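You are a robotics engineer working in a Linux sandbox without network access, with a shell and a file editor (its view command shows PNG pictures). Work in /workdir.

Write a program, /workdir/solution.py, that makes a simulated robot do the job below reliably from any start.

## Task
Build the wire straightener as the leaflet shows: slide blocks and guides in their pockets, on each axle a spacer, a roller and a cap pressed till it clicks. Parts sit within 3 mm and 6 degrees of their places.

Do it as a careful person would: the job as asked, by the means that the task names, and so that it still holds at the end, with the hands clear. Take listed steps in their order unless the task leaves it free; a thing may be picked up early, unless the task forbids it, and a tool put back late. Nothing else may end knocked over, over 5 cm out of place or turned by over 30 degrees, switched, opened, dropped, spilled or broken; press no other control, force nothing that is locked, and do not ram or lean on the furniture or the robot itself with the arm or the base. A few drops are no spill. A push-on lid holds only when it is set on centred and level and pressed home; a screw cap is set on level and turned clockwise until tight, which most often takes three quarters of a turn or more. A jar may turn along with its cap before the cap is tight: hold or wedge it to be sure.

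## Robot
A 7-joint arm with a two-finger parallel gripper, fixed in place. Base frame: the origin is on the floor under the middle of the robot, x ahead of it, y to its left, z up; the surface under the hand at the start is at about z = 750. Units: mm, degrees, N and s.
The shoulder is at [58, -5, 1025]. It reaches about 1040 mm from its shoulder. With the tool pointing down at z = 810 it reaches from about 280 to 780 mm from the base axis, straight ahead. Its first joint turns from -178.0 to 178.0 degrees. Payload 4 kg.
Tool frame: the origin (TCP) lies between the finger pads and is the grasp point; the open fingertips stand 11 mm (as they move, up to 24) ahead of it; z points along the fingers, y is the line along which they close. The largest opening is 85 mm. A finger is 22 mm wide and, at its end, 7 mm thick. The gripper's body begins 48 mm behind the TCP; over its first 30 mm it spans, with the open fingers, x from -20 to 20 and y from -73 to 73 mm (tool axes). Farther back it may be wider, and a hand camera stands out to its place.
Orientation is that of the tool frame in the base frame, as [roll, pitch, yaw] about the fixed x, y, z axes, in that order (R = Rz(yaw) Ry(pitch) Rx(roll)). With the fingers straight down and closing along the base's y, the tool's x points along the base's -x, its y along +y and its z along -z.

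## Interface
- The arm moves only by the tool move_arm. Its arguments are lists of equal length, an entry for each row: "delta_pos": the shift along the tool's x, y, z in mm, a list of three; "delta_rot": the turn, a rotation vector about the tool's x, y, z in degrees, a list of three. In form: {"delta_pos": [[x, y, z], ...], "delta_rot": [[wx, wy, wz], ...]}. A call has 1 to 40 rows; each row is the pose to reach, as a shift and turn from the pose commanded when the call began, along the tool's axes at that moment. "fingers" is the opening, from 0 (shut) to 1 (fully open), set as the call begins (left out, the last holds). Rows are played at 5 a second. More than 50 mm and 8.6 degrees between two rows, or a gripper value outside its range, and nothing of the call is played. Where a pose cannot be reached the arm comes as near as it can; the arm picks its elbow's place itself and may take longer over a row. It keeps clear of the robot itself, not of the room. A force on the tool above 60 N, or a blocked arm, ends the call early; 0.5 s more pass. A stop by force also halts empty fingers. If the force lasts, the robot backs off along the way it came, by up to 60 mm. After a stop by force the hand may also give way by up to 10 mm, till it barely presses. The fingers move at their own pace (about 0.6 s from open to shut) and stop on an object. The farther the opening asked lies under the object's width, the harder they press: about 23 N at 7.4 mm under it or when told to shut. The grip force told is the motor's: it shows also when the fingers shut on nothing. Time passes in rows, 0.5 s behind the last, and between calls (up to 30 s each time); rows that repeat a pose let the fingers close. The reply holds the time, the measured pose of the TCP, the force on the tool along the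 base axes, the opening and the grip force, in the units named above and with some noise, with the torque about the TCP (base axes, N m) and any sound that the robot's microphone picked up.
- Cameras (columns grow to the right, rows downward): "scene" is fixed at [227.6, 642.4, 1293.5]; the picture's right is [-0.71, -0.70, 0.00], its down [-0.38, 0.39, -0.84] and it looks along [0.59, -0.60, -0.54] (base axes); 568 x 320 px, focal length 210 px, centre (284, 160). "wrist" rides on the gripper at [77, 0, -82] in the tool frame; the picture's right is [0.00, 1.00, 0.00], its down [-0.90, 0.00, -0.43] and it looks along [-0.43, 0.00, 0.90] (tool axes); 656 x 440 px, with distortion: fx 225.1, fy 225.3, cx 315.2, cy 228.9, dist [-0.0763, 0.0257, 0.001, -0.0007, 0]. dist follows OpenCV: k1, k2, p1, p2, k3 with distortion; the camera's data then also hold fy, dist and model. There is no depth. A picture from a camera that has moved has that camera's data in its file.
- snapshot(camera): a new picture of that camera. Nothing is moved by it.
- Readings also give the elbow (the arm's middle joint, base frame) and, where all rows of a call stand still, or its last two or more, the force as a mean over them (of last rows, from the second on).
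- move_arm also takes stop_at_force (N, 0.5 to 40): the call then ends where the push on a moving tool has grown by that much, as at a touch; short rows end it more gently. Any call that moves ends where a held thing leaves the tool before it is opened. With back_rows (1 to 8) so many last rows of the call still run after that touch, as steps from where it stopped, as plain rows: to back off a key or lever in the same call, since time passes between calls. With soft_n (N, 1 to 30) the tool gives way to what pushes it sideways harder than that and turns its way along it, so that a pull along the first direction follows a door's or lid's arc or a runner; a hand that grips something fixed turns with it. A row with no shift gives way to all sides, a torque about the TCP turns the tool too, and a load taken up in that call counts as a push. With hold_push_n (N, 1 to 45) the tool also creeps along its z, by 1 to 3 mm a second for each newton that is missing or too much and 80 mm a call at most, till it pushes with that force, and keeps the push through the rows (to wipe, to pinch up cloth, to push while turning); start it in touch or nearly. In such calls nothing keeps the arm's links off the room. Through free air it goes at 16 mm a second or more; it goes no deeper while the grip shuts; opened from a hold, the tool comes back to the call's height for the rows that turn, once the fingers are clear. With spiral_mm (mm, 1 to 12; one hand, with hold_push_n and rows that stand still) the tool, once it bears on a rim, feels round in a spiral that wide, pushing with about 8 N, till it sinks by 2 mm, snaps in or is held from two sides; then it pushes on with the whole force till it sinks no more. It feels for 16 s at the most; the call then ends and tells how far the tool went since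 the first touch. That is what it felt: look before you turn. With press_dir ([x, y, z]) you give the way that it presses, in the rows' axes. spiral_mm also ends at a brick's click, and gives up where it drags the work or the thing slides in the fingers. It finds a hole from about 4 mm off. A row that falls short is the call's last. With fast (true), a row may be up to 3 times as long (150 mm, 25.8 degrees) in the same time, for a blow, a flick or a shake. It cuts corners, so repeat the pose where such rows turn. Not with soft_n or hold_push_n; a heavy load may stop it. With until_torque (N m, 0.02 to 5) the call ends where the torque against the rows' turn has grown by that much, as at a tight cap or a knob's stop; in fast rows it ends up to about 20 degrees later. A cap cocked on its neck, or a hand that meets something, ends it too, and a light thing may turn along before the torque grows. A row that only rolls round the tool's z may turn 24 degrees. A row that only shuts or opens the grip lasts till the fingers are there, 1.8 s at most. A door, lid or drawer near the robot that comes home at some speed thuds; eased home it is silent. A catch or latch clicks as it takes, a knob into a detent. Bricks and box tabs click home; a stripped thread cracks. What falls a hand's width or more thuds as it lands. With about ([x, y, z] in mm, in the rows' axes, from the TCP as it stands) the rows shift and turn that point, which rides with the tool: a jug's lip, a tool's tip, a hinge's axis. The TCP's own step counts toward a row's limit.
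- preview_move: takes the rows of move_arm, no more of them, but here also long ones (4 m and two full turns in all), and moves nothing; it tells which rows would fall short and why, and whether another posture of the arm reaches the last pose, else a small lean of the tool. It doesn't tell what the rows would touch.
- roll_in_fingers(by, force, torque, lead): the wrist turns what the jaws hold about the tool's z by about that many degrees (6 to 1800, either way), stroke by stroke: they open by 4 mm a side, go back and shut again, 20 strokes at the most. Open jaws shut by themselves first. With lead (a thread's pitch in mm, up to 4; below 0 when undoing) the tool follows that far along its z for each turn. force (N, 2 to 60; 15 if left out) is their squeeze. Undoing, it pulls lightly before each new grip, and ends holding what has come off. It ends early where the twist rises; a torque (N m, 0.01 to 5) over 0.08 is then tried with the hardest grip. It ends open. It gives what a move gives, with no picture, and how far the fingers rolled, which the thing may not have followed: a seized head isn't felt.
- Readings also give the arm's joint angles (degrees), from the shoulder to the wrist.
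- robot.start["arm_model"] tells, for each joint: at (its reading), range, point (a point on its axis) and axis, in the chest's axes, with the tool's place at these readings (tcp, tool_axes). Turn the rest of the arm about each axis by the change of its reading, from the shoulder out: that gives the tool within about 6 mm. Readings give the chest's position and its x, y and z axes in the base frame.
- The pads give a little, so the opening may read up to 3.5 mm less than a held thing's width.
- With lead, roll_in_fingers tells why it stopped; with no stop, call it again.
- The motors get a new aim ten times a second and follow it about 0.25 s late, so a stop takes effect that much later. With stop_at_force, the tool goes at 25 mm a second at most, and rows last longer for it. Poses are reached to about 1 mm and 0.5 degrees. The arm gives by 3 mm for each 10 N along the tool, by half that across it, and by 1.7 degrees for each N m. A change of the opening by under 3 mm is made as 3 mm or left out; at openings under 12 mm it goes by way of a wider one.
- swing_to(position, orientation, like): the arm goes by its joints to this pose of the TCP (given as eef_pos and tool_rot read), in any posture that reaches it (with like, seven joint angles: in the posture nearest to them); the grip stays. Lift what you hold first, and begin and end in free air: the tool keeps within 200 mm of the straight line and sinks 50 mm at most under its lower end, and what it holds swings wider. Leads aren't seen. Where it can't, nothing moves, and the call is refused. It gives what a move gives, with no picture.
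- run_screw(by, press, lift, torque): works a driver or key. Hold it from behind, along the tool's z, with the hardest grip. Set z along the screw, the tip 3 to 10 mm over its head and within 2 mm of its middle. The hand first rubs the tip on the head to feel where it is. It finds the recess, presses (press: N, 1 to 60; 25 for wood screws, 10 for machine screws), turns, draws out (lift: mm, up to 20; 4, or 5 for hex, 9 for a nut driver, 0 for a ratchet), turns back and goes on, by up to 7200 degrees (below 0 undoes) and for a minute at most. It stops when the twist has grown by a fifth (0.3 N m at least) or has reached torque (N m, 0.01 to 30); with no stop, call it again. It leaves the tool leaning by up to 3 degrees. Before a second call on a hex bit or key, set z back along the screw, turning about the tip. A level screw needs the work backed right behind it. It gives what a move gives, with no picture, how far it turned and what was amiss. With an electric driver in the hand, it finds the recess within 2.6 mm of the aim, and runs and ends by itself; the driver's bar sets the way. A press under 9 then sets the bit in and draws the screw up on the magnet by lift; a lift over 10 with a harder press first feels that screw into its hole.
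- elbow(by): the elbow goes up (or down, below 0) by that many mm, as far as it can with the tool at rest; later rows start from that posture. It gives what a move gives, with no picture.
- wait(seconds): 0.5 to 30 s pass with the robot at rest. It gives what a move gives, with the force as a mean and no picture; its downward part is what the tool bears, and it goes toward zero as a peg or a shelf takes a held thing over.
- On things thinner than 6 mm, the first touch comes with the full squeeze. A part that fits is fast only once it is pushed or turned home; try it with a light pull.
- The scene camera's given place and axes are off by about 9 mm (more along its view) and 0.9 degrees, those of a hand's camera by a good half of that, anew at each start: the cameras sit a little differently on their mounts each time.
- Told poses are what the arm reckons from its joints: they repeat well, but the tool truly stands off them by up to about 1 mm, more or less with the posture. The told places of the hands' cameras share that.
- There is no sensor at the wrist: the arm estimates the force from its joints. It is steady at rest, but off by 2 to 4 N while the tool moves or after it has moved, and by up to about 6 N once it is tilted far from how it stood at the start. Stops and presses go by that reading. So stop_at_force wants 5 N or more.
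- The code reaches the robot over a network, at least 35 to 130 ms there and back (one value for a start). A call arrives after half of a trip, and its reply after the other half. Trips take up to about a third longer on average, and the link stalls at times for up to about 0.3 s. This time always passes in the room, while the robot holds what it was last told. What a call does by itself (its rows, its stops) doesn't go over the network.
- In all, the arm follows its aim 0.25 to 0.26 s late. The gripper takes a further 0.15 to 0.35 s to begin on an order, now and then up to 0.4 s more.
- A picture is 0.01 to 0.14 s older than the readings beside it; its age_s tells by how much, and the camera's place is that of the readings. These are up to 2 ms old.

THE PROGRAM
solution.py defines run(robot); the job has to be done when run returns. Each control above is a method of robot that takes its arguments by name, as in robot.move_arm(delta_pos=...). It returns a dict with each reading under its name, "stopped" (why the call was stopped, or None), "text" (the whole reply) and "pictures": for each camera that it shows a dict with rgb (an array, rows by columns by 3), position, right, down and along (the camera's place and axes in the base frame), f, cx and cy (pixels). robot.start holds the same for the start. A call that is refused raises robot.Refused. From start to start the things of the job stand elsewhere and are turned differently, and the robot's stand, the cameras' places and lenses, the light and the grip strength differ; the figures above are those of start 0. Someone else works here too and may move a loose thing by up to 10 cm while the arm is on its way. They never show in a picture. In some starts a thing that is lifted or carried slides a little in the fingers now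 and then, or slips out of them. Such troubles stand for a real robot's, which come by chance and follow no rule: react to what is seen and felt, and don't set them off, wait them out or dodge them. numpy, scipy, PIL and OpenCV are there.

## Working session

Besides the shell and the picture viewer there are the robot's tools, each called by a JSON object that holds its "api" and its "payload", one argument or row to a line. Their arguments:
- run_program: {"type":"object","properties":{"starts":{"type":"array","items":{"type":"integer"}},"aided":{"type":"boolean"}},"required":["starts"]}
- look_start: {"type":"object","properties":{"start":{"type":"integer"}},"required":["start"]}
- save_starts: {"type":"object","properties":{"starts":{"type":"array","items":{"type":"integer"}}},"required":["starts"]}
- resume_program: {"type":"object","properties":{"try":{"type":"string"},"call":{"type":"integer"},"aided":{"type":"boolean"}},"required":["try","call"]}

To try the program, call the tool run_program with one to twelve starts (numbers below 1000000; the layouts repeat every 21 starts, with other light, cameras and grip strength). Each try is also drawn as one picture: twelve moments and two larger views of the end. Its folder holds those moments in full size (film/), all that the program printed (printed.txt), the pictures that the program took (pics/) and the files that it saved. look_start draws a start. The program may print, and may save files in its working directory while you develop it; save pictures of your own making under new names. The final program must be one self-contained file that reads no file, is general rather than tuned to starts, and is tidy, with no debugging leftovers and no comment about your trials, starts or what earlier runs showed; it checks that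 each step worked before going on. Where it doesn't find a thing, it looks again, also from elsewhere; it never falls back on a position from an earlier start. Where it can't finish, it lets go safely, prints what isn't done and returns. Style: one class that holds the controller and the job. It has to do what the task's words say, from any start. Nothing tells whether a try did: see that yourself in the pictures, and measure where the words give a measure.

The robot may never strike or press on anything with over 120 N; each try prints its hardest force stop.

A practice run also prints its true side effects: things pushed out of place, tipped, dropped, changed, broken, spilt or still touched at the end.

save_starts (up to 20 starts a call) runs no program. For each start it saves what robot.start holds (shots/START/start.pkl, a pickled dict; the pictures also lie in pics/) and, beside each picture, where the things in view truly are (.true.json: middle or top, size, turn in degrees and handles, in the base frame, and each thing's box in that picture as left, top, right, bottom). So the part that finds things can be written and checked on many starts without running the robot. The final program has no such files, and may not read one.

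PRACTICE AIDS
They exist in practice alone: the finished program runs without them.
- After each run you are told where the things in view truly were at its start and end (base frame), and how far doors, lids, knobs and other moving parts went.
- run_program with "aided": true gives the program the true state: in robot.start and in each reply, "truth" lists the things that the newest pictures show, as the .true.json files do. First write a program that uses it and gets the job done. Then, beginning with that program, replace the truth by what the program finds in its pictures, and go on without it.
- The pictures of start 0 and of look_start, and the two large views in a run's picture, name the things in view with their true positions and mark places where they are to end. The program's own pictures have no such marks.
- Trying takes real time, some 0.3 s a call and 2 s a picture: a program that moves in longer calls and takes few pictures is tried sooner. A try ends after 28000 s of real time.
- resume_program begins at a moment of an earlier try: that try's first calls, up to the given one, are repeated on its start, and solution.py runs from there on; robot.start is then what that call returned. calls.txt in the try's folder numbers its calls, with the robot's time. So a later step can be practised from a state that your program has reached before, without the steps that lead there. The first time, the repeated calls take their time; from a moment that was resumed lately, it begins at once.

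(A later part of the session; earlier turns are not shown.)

View /tmp/a.png

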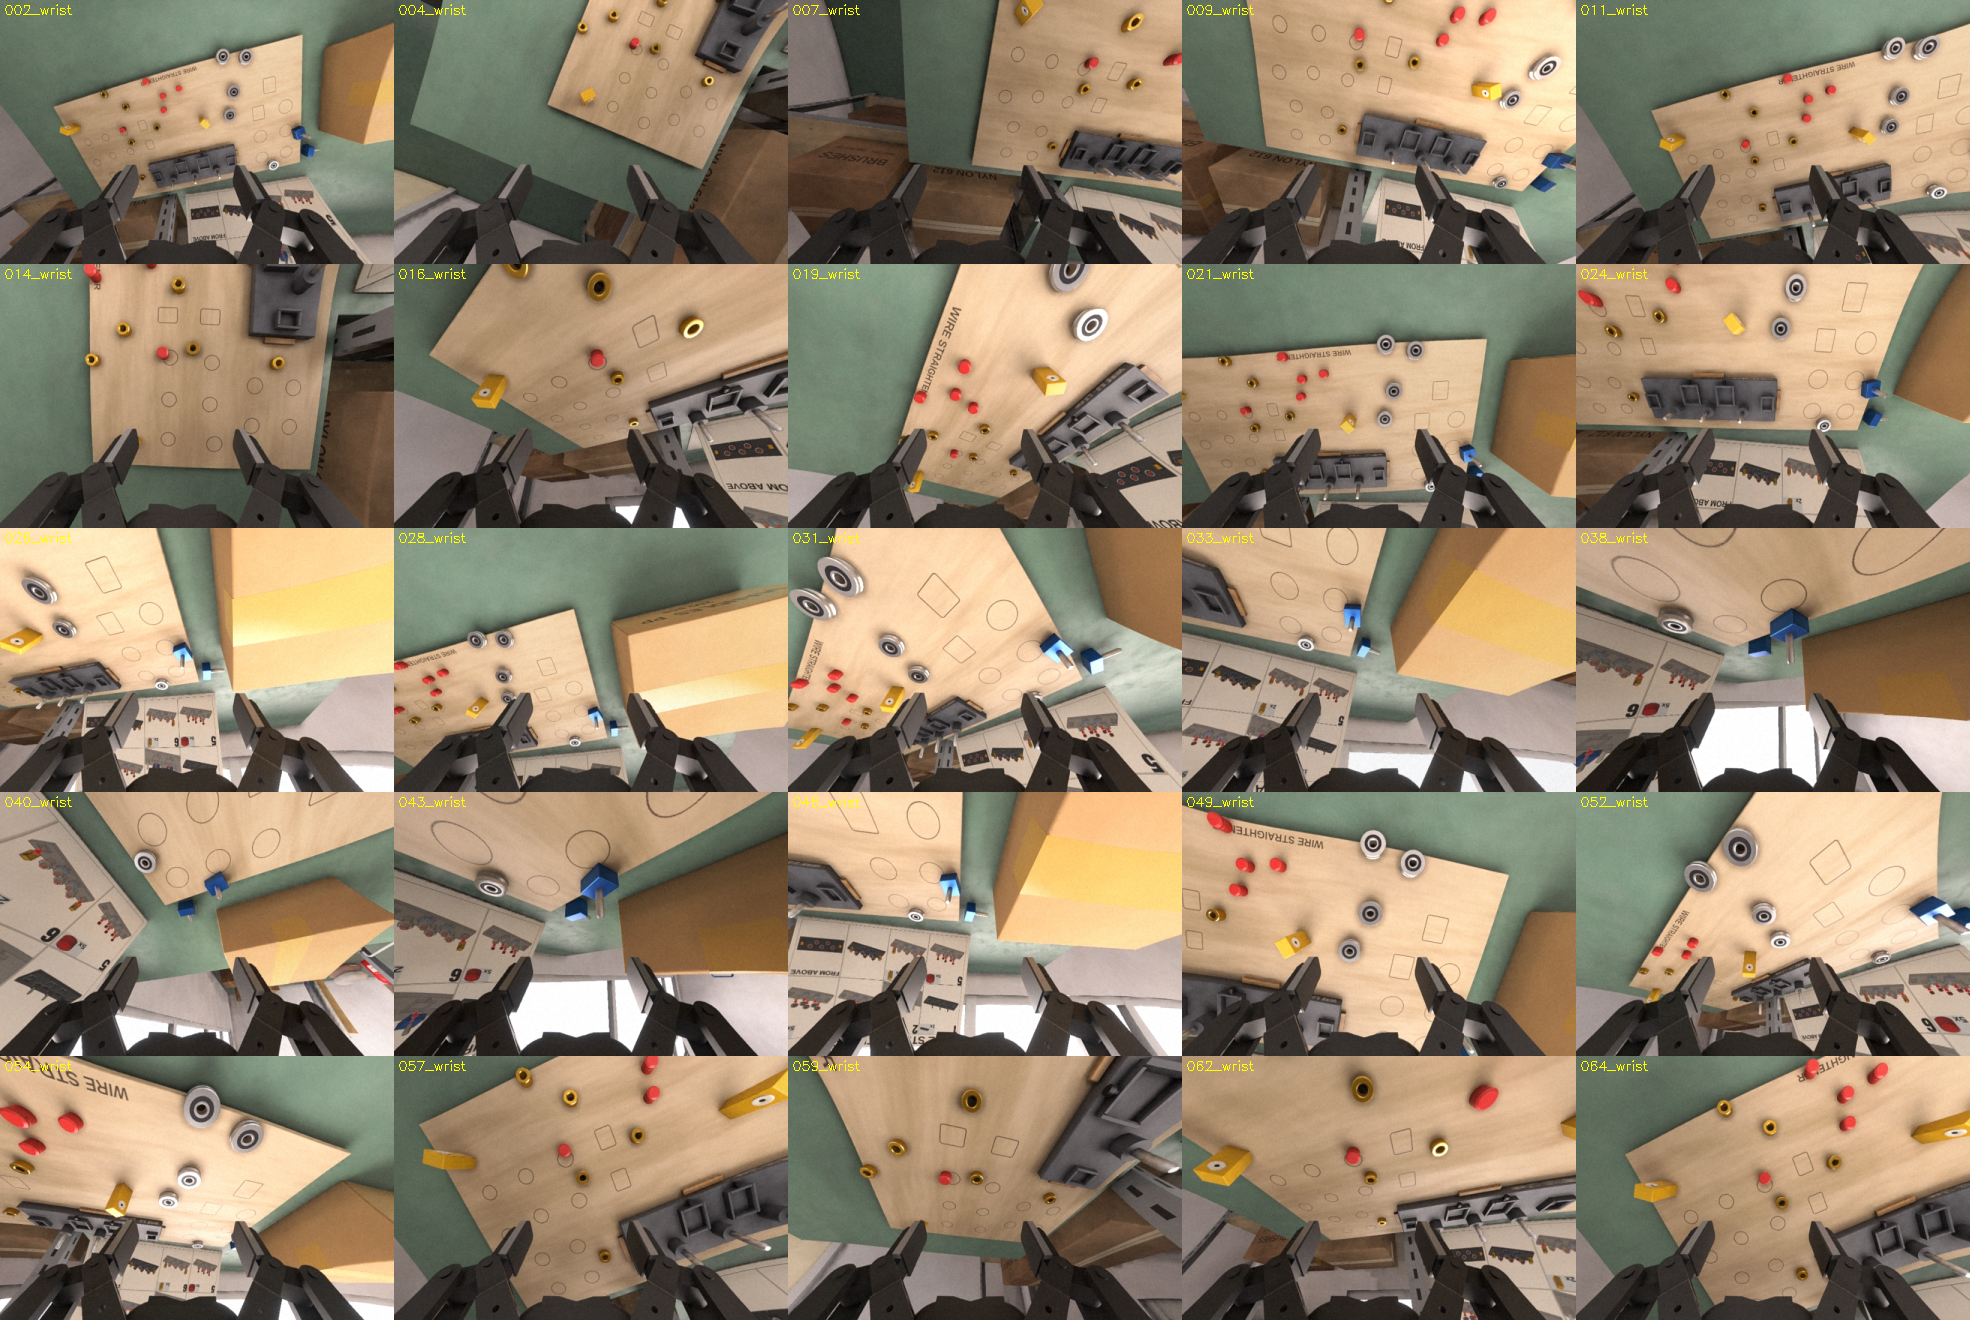

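{"api": "run_program", "payload": {
  "starts": [2,3,6,7,8,10,11,12,13,14,15,17],
  "aided": true
}}

```text
start 2: the program ran to its end; ended at 116 s after 58 calls; force stops 0; side effects: none; picture: runs/008_start2/film.png
truly, at the start (base frame, mm): blue slide block middle [553.0, 351.0, 786.0], turned 95.0 degrees; blue slide block middle [547.0, 114.0, 786.0], turned 171.0 degrees; yellow wire guide middle [592.0, -162.0, 761.0], turned 88.0 degrees; yellow wire guide middle [651.0, 272.0, 784.0], turned 125.0 degrees; brass spacer middle [710.0, 13.0, 767.0], turned 176.0 degrees; grooved steel roller middle [550.0, 420.0, 768.0], turned 124.0 degrees; brass spacer middle [461.0, 13.0, 767.0], turned 96.0 degrees; grooved steel roller middle [762.0, 372.0, 768.0], turned -113.0 degrees; brass spacer middle [463.0, 188.0, 767.0], turned 93.0 degrees; grooved steel roller middle [548.0, 491.0, 768.0], turned 104.0 degrees; brass spacer middle [809.0, -204.0, 755.0], turned 79.0 degrees; grooved steel roller middle [472.0, 233.0, 768.0], turned -110.0 degrees; brass spacer middle [501.0, -96.0, 767.0], turned 15.0 degrees; grooved steel roller middle [492.0, 377.0, 768.0], turned 86.0 degrees; red axle cap middle [623.0, -237.0, 756.0], turned -74.0 degrees; red axle cap middle [784.0, -84.0, 768.0], turned -118.0 degrees
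truly, at the end (base frame, mm): blue slide block middle [553.0, 351.0, 786.0], turned 95.0 degrees; blue slide block middle [547.0, 114.0, 786.0], turned 171.0 degrees; yellow wire guide middle [592.0, -162.0, 761.0], turned 88.0 degrees; yellow wire guide middle [651.0, 272.0, 784.0], turned 125.0 degrees; brass spacer middle [710.0, 13.0, 767.0], turned 176.0 degrees; grooved steel roller middle [550.0, 420.0, 768.0], turned 124.0 degrees; grooved steel roller middle [762.0, 372.0, 768.0], turned -113.0 degrees; grooved steel roller middle [548.0, 491.0, 768.0], turned 104.0 degrees; brass spacer middle [809.0, -204.0, 755.0], turned 79.0 degrees; grooved steel roller middle [472.0, 233.0, 768.0], turned -110.0 degrees; brass spacer middle [501.0, -96.0, 767.0], turned 15.0 degrees; grooved steel roller middle [492.0, 377.0, 768.0], turned 86.0 degrees; red axle cap middle [623.0, -237.0, 756.0], turned -74.0 degrees; red axle cap middle [784.0, -84.0, 768.0], turned -118.0 degrees; red axle cap middle [613.0, -110.0, 768.0], turned 162.0 degrees; straightener kit board middle [635.0, 180.0, 759.0], turned -90.0 degrees
board [630. 172. 756.] 0.9070056497175141
19 parts

start 3: the program ran to its end; ended at 97 s after 43 calls; force stops 0; side effects: none; picture: runs/008_start3/film.png
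truly, at the start (base frame, mm): blue slide block middle [788.0, 430.0, 774.0], turned -97.0 degrees; blue slide block middle [470.0, 301.0, 786.0], turned -28.0 degrees; yellow wire guide middle [666.0, 240.0, 784.0], turned 77.0 degrees; yellow wire guide middle [628.0, -197.0, 784.0], turned -154.0 degrees; grooved steel roller middle [570.0, 219.0, 768.0], turned -89.0 degrees; brass spacer middle [580.0, -125.0, 767.0], turned -69.0 degrees; grooved steel roller middle [517.0, 222.0, 768.0], turned 41.0 degrees; brass spacer middle [476.0, -2.0, 767.0], turned 170.0 degrees; grooved steel roller middle [708.0, 334.0, 768.0], turned -52.0 degrees; brass spacer middle [606.0, -306.0, 755.0], turned -5.0 degrees; grooved steel roller middle [608.0, 152.0, 768.0], turned -165.0 degrees; red axle cap middle [493.0, -194.0, 768.0], turned -23.0 degrees; red axle cap middle [550.0, -249.0, 768.0], turned -59.0 degrees; red axle cap middle [544.0, 121.0, 768.0], turned -172.0 degrees; red axle cap middle [564.0, -33.0, 768.0], turned 141.0 degrees; straightener kit board middle [635.0, 80.0, 759.0], turned -90.0 degrees
truly, at the end (base frame, mm): blue slide block middle [788.0, 430.0, 774.0], turned -97.0 degrees; blue slide block middle [470.0, 301.0, 786.0], turned -28.0 degrees; yellow wire guide middle [666.0, 240.0, 784.0], turned 77.0 degrees; yellow wire guide middle [628.0, -197.0, 784.0], turned -154.0 degrees; brass spacer middle [731.0, -233.0, 767.0], turned 122.0 degrees; brass spacer middle [674.0, -82.0, 767.0], turned 16.0 degrees; red axle cap middle [825.0, -70.0, 756.0], turned -142.0 degrees; straightener bed middle [735.0, 80.0, 793.0], turned -90.0 degrees; straightener kit board middle [635.0, 80.0, 759.0], turned -90.0 degrees; nylon stock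 carton middle [1050.0, -260.0, 665.0], turned 0.0 degrees; straightener leaflet middle [964.0, 245.0, 883.0], turned -97.0 degrees
board [618.  76. 756.] 0.7646327683615819
fail [708. 334. 768.] there is no place to look from
fail [708. 334. 768.] there is no place to look from
fail [476.  -2. 767.] there is no place to look from
fail [476.  -2. 767.] there is no place to look from
19 parts

start 6: the program ran to its end; ended at 155 s after 72 calls; force stops 0; side effects: none; picture: runs/008_start6/film.png
truly, at the start (base frame, mm): blue slide block middle [618.0, 232.0, 786.0], turned 59.0 degrees; blue slide block middle [549.0, 363.0, 786.0], turned -170.0 degrees; yellow wire guide middle [771.0, -23.0, 784.0], turned -62.0 degrees; yellow wire guide middle [611.0, 277.0, 784.0], turned 144.0 degrees; brass spacer middle [580.0, 170.0, 767.0], turned 124.0 degrees; grooved steel roller middle [665.0, 374.0, 768.0], turned -12.0 degrees; brass spacer middle [748.0, 32.0, 767.0], turned 134.0 degrees; grooved steel roller middle [711.0, 576.0, 762.0], turned -144.0 degrees; brass spacer middle [576.0, -13.0, 767.0], turned 62.0 degrees; grooved steel roller middle [537.0, 436.0, 768.0], turned -40.0 degrees; brass spacer middle [737.0, -154.0, 755.0], turned 59.0 degrees; grooved steel roller middle [569.0, 532.0, 768.0], turned 1.0 degrees; brass spacer middle [544.0, 110.0, 767.0], turned 178.0 degrees; grooved steel roller middle [723.0, 419.0, 768.0], turned -147.0 degrees; red axle cap middle [501.0, 273.0, 758.0], turned 93.0 degrees; red axle cap middle [610.0, 61.0, 768.0], turned 24.0 degrees
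truly, at the end (base frame, mm): blue slide block middle [618.0, 232.0, 786.0], turned 59.0 degrees; blue slide block middle [549.0, 363.0, 786.0], turned -170.0 degrees; yellow wire guide middle [771.0, -23.0, 784.0], turned -62.0 degrees; yellow wire guide middle [611.0, 277.0, 784.0], turned 144.0 degrees; grooved steel roller middle [665.0, 374.0, 768.0], turned -12.0 degrees; brass spacer middle [748.0, 32.0, 767.0], turned 134.0 degrees; grooved steel roller middle [711.0, 576.0, 762.0], turned -144.0 degrees; grooved steel roller middle [537.0, 436.0, 768.0], turned -40.0 degrees; brass spacer middle [737.0, -154.0, 755.0], turned 59.0 degrees; grooved steel roller middle [569.0, 532.0, 768.0], turned 1.0 degrees; grooved steel roller middle [723.0, 419.0, 768.0], turned -147.0 degrees; red axle cap middle [623.0, -122.0, 756.0], turned -108.0 degrees; straightener kit board middle [685.0, 230.0, 759.0], turned -90.0 degrees; straightener bed middle [785.0, 230.0, 793.0], turned -90.0 degrees; nylon stock carton middle [1100.0, -110.0, 665.0], turned 0.0 degrees
board [682. 220. 756.] 0.6863841807909604
19 parts

start 7: the program ran to its end; ended at 131 s after 64 calls; force stops 0; side effects: none; picture: runs/008_start7/film.png
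truly, at the start (base frame, mm): blue slide block middle [550.0, 347.0, 786.0], turned -71.0 degrees; blue slide block middle [538.0, 202.0, 786.0], turned -24.0 degrees; yellow wire guide middle [498.0, 80.0, 784.0], turned -174.0 degrees; yellow wire guide middle [691.0, -267.0, 772.0], turned -4.0 degrees; brass spacer middle [482.0, -130.0, 767.0], turned -140.0 degrees; grooved steel roller middle [645.0, 225.0, 768.0], turned 177.0 degrees; brass spacer middle [730.0, -260.0, 759.0], turned 176.0 degrees; grooved steel roller middle [653.0, 297.0, 768.0], turned 39.0 degrees; brass spacer middle [604.0, -292.0, 755.0], turned 156.0 degrees; grooved steel roller middle [468.0, 147.0, 768.0], turned -38.0 degrees; grooved steel roller middle [571.0, 267.0, 768.0], turned 11.0 degrees; brass spacer middle [547.0, 24.0, 767.0], turned 132.0 degrees; grooved steel roller middle [570.0, 147.0, 768.0], turned 180.0 degrees; red axle cap middle [605.0, -70.0, 768.0], turned -56.0 degrees; red axle cap middle [462.0, -2.0, 768.0], turned 127.0 degrees; red axle cap middle [516.0, -195.0, 768.0], turned 64.0 degrees
truly, at the end (base frame, mm): yellow wire guide middle [498.0, 80.0, 784.0], turned -174.0 degrees; yellow wire guide middle [691.0, -267.0, 772.0], turned -4.0 degrees; brass spacer middle [730.0, -260.0, 759.0], turned 176.0 degrees; brass spacer middle [604.0, -292.0, 755.0], turned 156.0 degrees; grooved steel roller middle [468.0, 147.0, 768.0], turned -38.0 degrees; red axle cap middle [625.0, -217.0, 768.0], turned 156.0 degrees; red axle cap middle [635.0, -150.0, 768.0], turned -143.0 degrees; straightener kit board middle [635.0, 80.0, 759.0], turned -90.0 degrees; straightener bed middle [735.0, 80.0, 793.0], turned -90.0 degrees
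board [626.  88. 756.] 0.746045197740113
fail [819. -26. 759.] there is no place to look from
19 parts

start 8: the program ran to its end; ended at 123 s after 57 calls; force stops 0; side effects: none; picture: runs/008_start8/film.png
truly, at the start (base frame, mm): blue slide block middle [677.0, 298.0, 786.0], turned 141.0 degrees; blue slide block middle [522.0, 223.0, 786.0], turned 66.0 degrees; yellow wire guide middle [461.0, -64.0, 784.0], turned 5.0 degrees; yellow wire guide middle [735.0, -208.0, 784.0], turned 169.0 degrees; brass spacer middle [534.0, -136.0, 767.0], turned -24.0 degrees; grooved steel roller middle [791.0, 455.0, 756.0], turned 166.0 degrees; brass spacer middle [533.0, -227.0, 767.0], turned -132.0 degrees; grooved steel roller middle [522.0, 171.0, 768.0], turned -63.0 degrees; brass spacer middle [467.0, 84.0, 767.0], turned -161.0 degrees; grooved steel roller middle [627.0, 431.0, 756.0], turned 21.0 degrees; brass spacer middle [539.0, -58.0, 767.0], turned -143.0 degrees; grooved steel roller middle [553.0, 418.0, 764.0], turned 103.0 degrees; brass spacer middle [743.0, -118.0, 767.0], turned 90.0 degrees; grooved steel roller middle [488.0, 370.0, 768.0], turned 93.0 degrees; red axle cap middle [534.0, 75.0, 768.0], turned -119.0 degrees; red axle cap middle [532.0, -14.0, 768.0], turned -15.0 degrees
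truly, at the end (base frame, mm): blue slide block middle [640.0, 222.0, 786.0], turned 142.0 degrees; blue slide block middle [522.0, 223.0, 786.0], turned 66.0 degrees; yellow wire guide middle [461.0, -64.0, 784.0], turned 5.0 degrees; yellow wire guide middle [735.0, -208.0, 784.0], turned 169.0 degrees; brass spacer middle [533.0, -227.0, 767.0], turned -132.0 degrees; grooved steel roller middle [522.0, 171.0, 768.0], turned -63.0 degrees; brass spacer middle [743.0, -118.0, 767.0], turned 90.0 degrees; red axle cap middle [688.0, -86.0, 768.0], turned 90.0 degrees; red axle cap middle [595.0, -288.0, 756.0], turned 84.0 degrees; red axle cap middle [671.0, -174.0, 768.0], turned 111.0 degrees; straightener kit board middle [635.0, 80.0, 759.0], turned -90.0 degrees; straightener bed middle [735.0, 80.0, 793.0], turned -90.0 degrees; straightener leaflet middle [951.0, 232.0, 883.0], turned -93.0 degrees
board [626.  80. 756.] 0.8601129943502824
fail [553. 418. 764.] there is no place to look from
19 parts

start 10: the program ran to its end; ended at 161 s after 73 calls; force stops 0; side effects: none; picture: runs/008_start10/film.png
truly, at the start (base frame, mm): blue slide block middle [481.0, 173.0, 786.0], turned -81.0 degrees; blue slide block middle [516.0, 541.0, 763.0], turned -97.0 degrees; yellow wire guide middle [515.0, 13.0, 784.0], turned 151.0 degrees; yellow wire guide middle [798.0, -131.0, 784.0], turned -114.0 degrees; brass spacer middle [542.0, 162.0, 767.0], turned -137.0 degrees; grooved steel roller middle [658.0, 296.0, 768.0], turned 83.0 degrees; brass spacer middle [727.0, -174.0, 755.0], turned -85.0 degrees; grooved steel roller middle [487.0, 414.0, 768.0], turned 9.0 degrees; brass spacer middle [554.0, -189.0, 755.0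], turned 116.0 degrees; grooved steel roller middle [664.0, 520.0, 763.0], turned 63.0 degrees; brass spacer middle [638.0, -147.0, 767.0], turned -125.0 degrees; grooved steel roller middle [534.0, 327.0, 768.0], turned -20.0 degrees; brass spacer middle [692.0, -113.0, 767.0], turned -93.0 degrees; grooved steel roller middle [469.0, 311.0, 768.0], turned -31.0 degrees; red axle cap middle [545.0, -70.0, 768.0], turned 116.0 degrees; red axle cap middle [775.0, -76.0, 768.0], turned -22.0 degrees
truly, at the end (base frame, mm): blue slide block middle [481.0, 173.0, 786.0], turned -81.0 degrees; blue slide block middle [516.0, 541.0, 763.0], turned -97.0 degrees; yellow wire guide middle [515.0, 13.0, 784.0], turned 151.0 degrees; yellow wire guide middle [798.0, -131.0, 784.0], turned -114.0 degrees; grooved steel roller middle [658.0, 296.0, 768.0], turned 83.0 degrees; brass spacer middle [727.0, -174.0, 755.0], turned -85.0 degrees; grooved steel roller middle [487.0, 414.0, 768.0], turned 9.0 degrees; grooved steel roller middle [664.0, 520.0, 763.0], turned 63.0 degrees; brass spacer middle [638.0, -147.0, 767.0], turned -125.0 degrees; grooved steel roller middle [534.0, 327.0, 768.0], turned -20.0 degrees; brass spacer middle [692.0, -113.0, 767.0], turned -93.0 degrees; grooved steel roller middle [469.0, 311.0, 768.0], turned -31.0 degrees; red axle cap middle [775.0, -76.0, 768.0], turned -22.0 degrees; red axle cap middle [644.0, -51.0, 768.0], turned 161.0 degrees; straightener bed middle [735.0, 180.0, 793.0], turned -90.0 degrees; straightener kit board middle [635.0, 180.0, 759.0], turned -90.0 degrees
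board [638. 184. 756.] 0.8840112994350282
19 parts

start 11: the program ran to its end; ended at 139 s after 61 calls; force stops 0; side effects: none; picture: runs/008_start11/film.png
truly, at the start (base frame, mm): blue slide block middle [554.0, 170.0, 786.0], turned 111.0 degrees; yellow wire guide middle [579.0, 248.0, 784.0], turned -4.0 degrees; yellow wire guide middle [640.0, -184.0, 758.0], turned 16.0 degrees; brass spacer middle [617.0, -259.0, 755.0], turned 154.0 degrees; brass spacer middle [520.0, -135.0, 767.0], turned 130.0 degrees; grooved steel roller middle [571.0, 310.0, 768.0], turned -92.0 degrees; brass spacer middle [753.0, -204.0, 755.0], turned -5.0 degrees; grooved steel roller middle [668.0, 362.0, 768.0], turned 104.0 degrees; red axle cap middle [658.0, -214.0, 756.0], turned 125.0 degrees; red axle cap middle [623.0, -4.0, 768.0], turned 96.0 degrees; red axle cap middle [464.0, 67.0, 768.0], turned -2.0 degrees; red axle cap middle [707.0, -189.0, 756.0], turned 180.0 degrees
truly, at the end (base frame, mm): blue slide block middle [554.0, 170.0, 786.0], turned 111.0 degrees; yellow wire guide middle [579.0, 248.0, 784.0], turned -4.0 degrees; yellow wire guide middle [640.0, -184.0, 758.0], turned 16.0 degrees; brass spacer middle [617.0, -259.0, 755.0], turned 154.0 degrees; brass spacer middle [793.0, 25.0, 767.0], turned -72.0 degrees; brass spacer middle [753.0, -204.0, 755.0], turned -5.0 degrees; brass spacer middle [739.0, -136.0, 767.0], turned -143.0 degrees; red axle cap middle [658.0, -214.0, 756.0], turned 125.0 degrees; red axle cap middle [623.0, -4.0, 768.0], turned 96.0 degrees; red axle cap middle [823.0, -61.0, 756.0], turned -12.0 degrees; red axle cap middle [707.0, -189.0, 756.0], turned 180.0 degrees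; straightener kit board middle [635.0, 180.0, 759.0], turned -90.0 degrees; straightener bed middle [735.0, 180.0, 793.0], turned -90.0 degrees
board [626. 172. 756.] 0.8301694915254237
19 parts

start 12: the program ran to its end; ended at 161 s after 72 calls; force stops 0; side effects: none; picture: runs/008_start12/film.png
truly, at the start (base frame, mm): blue slide block middle [722.0, 478.0, 780.0], turned -129.0 degrees; blue slide block middle [503.0, 419.0, 786.0], turned -3.0 degrees; yellow wire guide middle [776.0, -161.0, 784.0], turned 140.0 degrees; yellow wire guide middle [728.0, -191.0, 784.0], turned -40.0 degrees; brass spacer middle [638.0, -161.0, 767.0], turned -18.0 degrees; grooved steel roller middle [645.0, 301.0, 768.0], turned 40.0 degrees; grooved steel roller middle [635.0, 424.0, 768.0], turned 38.0 degrees; brass spacer middle [581.0, -24.0, 767.0], turned 17.0 degrees; grooved steel roller middle [517.0, 470.0, 763.0], turned -171.0 degrees; grooved steel roller middle [549.0, 216.0, 768.0], turned 176.0 degrees; grooved steel roller middle [461.0, 315.0, 768.0], turned -129.0 degrees; red axle cap middle [752.0, -278.0, 756.0], turned 5.0 degrees; red axle cap middle [644.0, -239.0, 756.0], turned -80.0 degrees; red axle cap middle [438.0, -102.0, 756.0], turned -157.0 degrees; red axle cap middle [464.0, 84.0, 768.0], turned 104.0 degrees
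truly, at the end (base frame, mm): blue slide block middle [722.0, 478.0, 780.0], turned -129.0 degrees; blue slide block middle [503.0, 419.0, 786.0], turned -3.0 degrees; yellow wire guide middle [776.0, -161.0, 784.0], turned 140.0 degrees; yellow wire guide middle [728.0, -191.0, 784.0], turned -40.0 degrees; brass spacer middle [638.0, -161.0, 767.0], turned -18.0 degrees; grooved steel roller middle [645.0, 301.0, 768.0], turned 40.0 degrees; grooved steel roller middle [635.0, 424.0, 768.0], turned 38.0 degrees; grooved steel roller middle [517.0, 470.0, 763.0], turned -171.0 degrees; grooved steel roller middle [549.0, 216.0, 768.0], turned 176.0 degrees; grooved steel roller middle [461.0, 315.0, 768.0], turned -129.0 degrees; red axle cap middle [752.0, -278.0, 756.0], turned 5.0 degrees; red axle cap middle [644.0, -239.0, 756.0], turned -80.0 degrees; nylon stock carton middle [1050.0, -210.0, 665.0], turned 0.0 degrees; straightener bed middle [735.0, 130.0, 793.0], turned -90.0 degrees; straightener kit board middle [635.0, 130.0, 759.0], turned -90.0 degrees; paper band middle [950.0, -530.0, 1045.0], turned 0.0 degrees
board [634. 120. 756.] 0.8389830508474576
18 parts

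start 13: the program ran to its end; ended at 99 s after 60 calls; force stops 0; side effects: none; picture: runs/008_start13/film.png
truly, at the start (base frame, mm): blue slide block middle [619.0, 344.0, 786.0], turned -93.0 degrees; blue slide block middle [465.0, 305.0, 786.0], turned 93.0 degrees; yellow wire guide middle [631.0, 54.0, 784.0], turned -91.0 degrees; yellow wire guide middle [702.0, -22.0, 784.0], turned 23.0 degrees; brass spacer middle [608.0, 136.0, 767.0], turned -103.0 degrees; grooved steel roller middle [485.0, 429.0, 768.0], turned 68.0 degrees; brass spacer middle [719.0, 120.0, 767.0], turned -116.0 degrees; grooved steel roller middle [605.0, 406.0, 768.0], turned -102.0 degrees; brass spacer middle [780.0, -40.0, 767.0], turned -155.0 degrees; grooved steel roller middle [664.0, 619.0, 763.0], turned -37.0 degrees; brass spacer middle [663.0, 88.0, 767.0], turned 28.0 degrees; grooved steel roller middle [487.0, 541.0, 768.0], turned -123.0 degrees; brass spacer middle [515.0, 175.0, 767.0], turned 22.0 degrees; grooved steel roller middle [712.0, 476.0, 768.0], turned 17.0 degrees; red axle cap middle [498.0, 69.0, 768.0], turned -61.0 degrees; red axle cap middle [552.0, 179.0, 768.0], turned -132.0 degrees
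truly, at the end (base frame, mm): blue slide block middle [619.0, 344.0, 786.0], turned -93.0 degrees; blue slide block middle [465.0, 305.0, 786.0], turned 93.0 degrees; yellow wire guide middle [631.0, 54.0, 784.0], turned -91.0 degrees; yellow wire guide middle [702.0, -22.0, 784.0], turned 23.0 degrees; grooved steel roller middle [485.0, 429.0, 768.0], turned 68.0 degrees; brass spacer middle [719.0, 120.0, 767.0], turned -116.0 degrees; grooved steel roller middle [605.0, 406.0, 768.0], turned -102.0 degrees; brass spacer middle [780.0, -40.0, 767.0], turned -155.0 degrees; grooved steel roller middle [664.0, 619.0, 763.0], turned -37.0 degrees; brass spacer middle [663.0, 88.0, 767.0], turned 28.0 degrees; grooved steel roller middle [487.0, 541.0, 768.0], turned -123.0 degrees; grooved steel roller middle [712.0, 476.0, 768.0], turned 17.0 degrees; red axle cap middle [731.0, -135.0, 756.0], turned -20.0 degrees; straightener bed middle [735.0, 280.0, 793.0], turned -90.0 degrees; straightener kit board middle [635.0, 280.0, 759.0], turned -90.0 degrees; nylon stock carton middle [1050.0, -60.0, 665.0], turned 0.0 degrees
board [630. 288. 756.] 0.9209604519774012
18 parts

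start 14: the program ran to its end; ended at 136 s after 67 calls; force stops 0; side effects: none; picture: runs/008_start14/film.png
truly, at the start (base frame, mm): blue slide block middle [543.0, 248.0, 786.0], turned 141.0 degrees; blue slide block middle [478.0, 319.0, 786.0], turned 10.0 degrees; yellow wire guide middle [536.0, 373.0, 784.0], turned 16.0 degrees; yellow wire guide middle [463.0, 230.0, 784.0], turned 84.0 degrees; brass spacer middle [604.0, -155.0, 759.0], turned 0.0 degrees; grooved steel roller middle [602.0, 285.0, 768.0], turned -81.0 degrees; brass spacer middle [663.0, -63.0, 767.0], turned -59.0 degrees; grooved steel roller middle [455.0, 409.0, 765.0], turned 67.0 degrees; brass spacer middle [705.0, -184.0, 755.0], turned 27.0 degrees; grooved steel roller middle [636.0, 335.0, 768.0], turned 100.0 degrees; brass spacer middle [505.0, -103.0, 767.0], turned 42.0 degrees; grooved steel roller middle [605.0, 460.0, 768.0], turned 168.0 degrees; brass spacer middle [654.0, 67.0, 767.0], turned -158.0 degrees; grooved steel roller middle [516.0, 488.0, 768.0], turned -38.0 degrees; red axle cap middle [471.0, 72.0, 768.0], turned 64.0 degrees; red axle cap middle [468.0, 21.0, 768.0], turned 94.0 degrees
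truly, at the end (base frame, mm): blue slide block middle [543.0, 248.0, 786.0], turned 141.0 degrees; blue slide block middle [478.0, 319.0, 786.0], turned 10.0 degrees; yellow wire guide middle [536.0, 373.0, 784.0], turned 16.0 degrees; yellow wire guide middle [463.0, 230.0, 784.0], turned 84.0 degrees; brass spacer middle [604.0, -155.0, 759.0], turned 0.0 degrees; grooved steel roller middle [602.0, 285.0, 768.0], turned -81.0 degrees; brass spacer middle [663.0, -63.0, 767.0], turned -59.0 degrees; grooved steel roller middle [455.0, 409.0, 765.0], turned 67.0 degrees; brass spacer middle [705.0, -184.0, 755.0], turned 27.0 degrees; grooved steel roller middle [636.0, 335.0, 768.0], turned 100.0 degrees; brass spacer middle [505.0, -103.0, 767.0], turned 42.0 degrees; grooved steel roller middle [605.0, 460.0, 768.0], turned 168.0 degrees; brass spacer middle [654.0, 67.0, 767.0], turned -158.0 degrees; grooved steel roller middle [516.0, 488.0, 768.0], turned -38.0 degrees; red axle cap middle [603.0, -243.0, 756.0], turned 155.0 degrees; red axle cap middle [689.0, -13.0, 768.0], turned -92.0 degrees
board [622. 160. 756.] 0.8312429378531073
19 parts

start 15: the program ran to its end; ended at 130 s after 55 calls; force stops 0; side effects: none; picture: runs/008_start15/film.png
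truly, at the start (base frame, mm): blue slide block middle [544.0, 264.0, 786.0], turned 47.0 degrees; blue slide block middle [561.0, 169.0, 786.0], turned -79.0 degrees; yellow wire guide middle [629.0, -74.0, 784.0], turned 88.0 degrees; yellow wire guide middle [507.0, -16.0, 784.0], turned 37.0 degrees; grooved steel roller middle [598.0, 349.0, 768.0], turned -40.0 degrees; brass spacer middle [630.0, -278.0, 755.0], turned 160.0 degrees; grooved steel roller middle [794.0, 494.0, 756.0], turned -156.0 degrees; brass spacer middle [465.0, -231.0, 755.0], turned 63.0 degrees; grooved steel roller middle [468.0, 329.0, 768.0], turned 165.0 degrees; brass spacer middle [651.0, -138.0, 767.0], turned 71.0 degrees; grooved steel roller middle [581.0, 447.0, 768.0], turned 110.0 degrees; brass spacer middle [649.0, 56.0, 767.0], turned -176.0 degrees; grooved steel roller middle [487.0, 204.0, 768.0], turned -114.0 degrees; red axle cap middle [595.0, -70.0, 768.0], turned 26.0 degrees; red axle cap middle [646.0, -227.0, 756.0], turned -134.0 degrees; red axle cap middle [757.0, -266.0, 756.0], turned -180.0 degrees
truly, at the end (base frame, mm): blue slide block middle [544.0, 264.0, 786.0], turned 47.0 degrees; blue slide block middle [561.0, 169.0, 786.0], turned -79.0 degrees; yellow wire guide middle [629.0, -74.0, 784.0], turned 88.0 degrees; yellow wire guide middle [507.0, -16.0, 784.0], turned 37.0 degrees; brass spacer middle [746.0, -27.0, 767.0], turned 176.0 degrees; grooved steel roller middle [598.0, 349.0, 768.0], turned -40.0 degrees; brass spacer middle [630.0, -278.0, 755.0], turned 160.0 degrees; grooved steel roller middle [794.0, 494.0, 756.0], turned -156.0 degrees; brass spacer middle [465.0, -231.0, 755.0], turned 63.0 degrees; grooved steel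 roller middle [468.0, 329.0, 768.0], turned 165.0 degrees; brass spacer middle [651.0, -138.0, 767.0], turned 71.0 degrees; grooved steel roller middle [581.0, 447.0, 768.0], turned 110.0 degrees; grooved steel roller middle [487.0, 204.0, 768.0], turned -114.0 degrees; red axle cap middle [646.0, -227.0, 756.0], turned -134.0 degrees; red axle cap middle [757.0, -266.0, 756.0], turned -180.0 degrees; straightener kit board middle [635.0, 130.0, 759.0], turned -90.0 degrees
board [630. 128. 756.] 0.8766666666666667
fail [581. 447. 768.] there is no place to look from
fail [581. 447. 768.] there is no place to look from
19 parts

start 17: the program ran to its end; ended at 134 s after 69 calls; force stops 0; side effects: none; picture: runs/008_start17/film.png
truly, at the start (base frame, mm): blue slide block middle [711.0, 582.0, 779.0], turned 21.0 degrees; blue slide block middle [574.0, 443.0, 786.0], turned 56.0 degrees; yellow wire guide middle [589.0, 155.0, 784.0], turned -36.0 degrees; yellow wire guide middle [630.0, -119.0, 772.0], turned -70.0 degrees; brass spacer middle [617.0, -39.0, 767.0], turned 103.0 degrees; grooved steel roller middle [499.0, 484.0, 768.0], turned 47.0 degrees; grooved steel roller middle [511.0, 545.0, 768.0], turned -99.0 degrees; brass spacer middle [673.0, -95.0, 767.0], turned -21.0 degrees; grooved steel roller middle [475.0, 408.0, 768.0], turned 134.0 degrees; brass spacer middle [512.0, 119.0, 767.0], turned -141.0 degrees; grooved steel roller middle [543.0, 306.0, 768.0], turned 47.0 degrees; brass spacer middle [689.0, -55.0, 767.0], turned -136.0 degrees; grooved steel roller middle [764.0, 468.0, 768.0], turned -47.0 degrees; red axle cap middle [431.0, 201.0, 758.0], turned -135.0 degrees; red axle cap middle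 [689.0, 21.0, 768.0], turned 90.0 degrees; red axle cap middle [653.0, 354.0, 768.0], turned -138.0 degrees
truly, at the end (base frame, mm): blue slide block middle [711.0, 582.0, 779.0], turned 21.0 degrees; blue slide block middle [574.0, 443.0, 786.0], turned 56.0 degrees; yellow wire guide middle [589.0, 155.0, 784.0], turned -36.0 degrees; yellow wire guide middle [630.0, -119.0, 772.0], turned -70.0 degrees; brass spacer middle [617.0, -39.0, 767.0], turned 103.0 degrees; grooved steel roller middle [499.0, 484.0, 768.0], turned 47.0 degrees; brass spacer middle [769.0, 24.0, 767.0], turned -17.0 degrees; grooved steel roller middle [511.0, 545.0, 768.0], turned -99.0 degrees; brass spacer middle [673.0, -95.0, 767.0], turned -21.0 degrees; grooved steel roller middle [475.0, 408.0, 768.0], turned 134.0 degrees; brass spacer middle [512.0, 119.0, 767.0], turned -141.0 degrees; grooved steel roller middle [543.0, 306.0, 768.0], turned 47.0 degrees; brass spacer middle [689.0, -55.0, 767.0], turned -136.0 degrees; grooved steel roller middle [764.0, 468.0, 768.0], turned -47.0 degrees; red axle cap middle [802.0, 75.0, 768.0], turned -85.0 degrees; red axle cap middle [431.0, 201.0, 758.0], turned -135.0 degrees
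board [634. 228. 756.] 0.9249717514124294
19 parts
```

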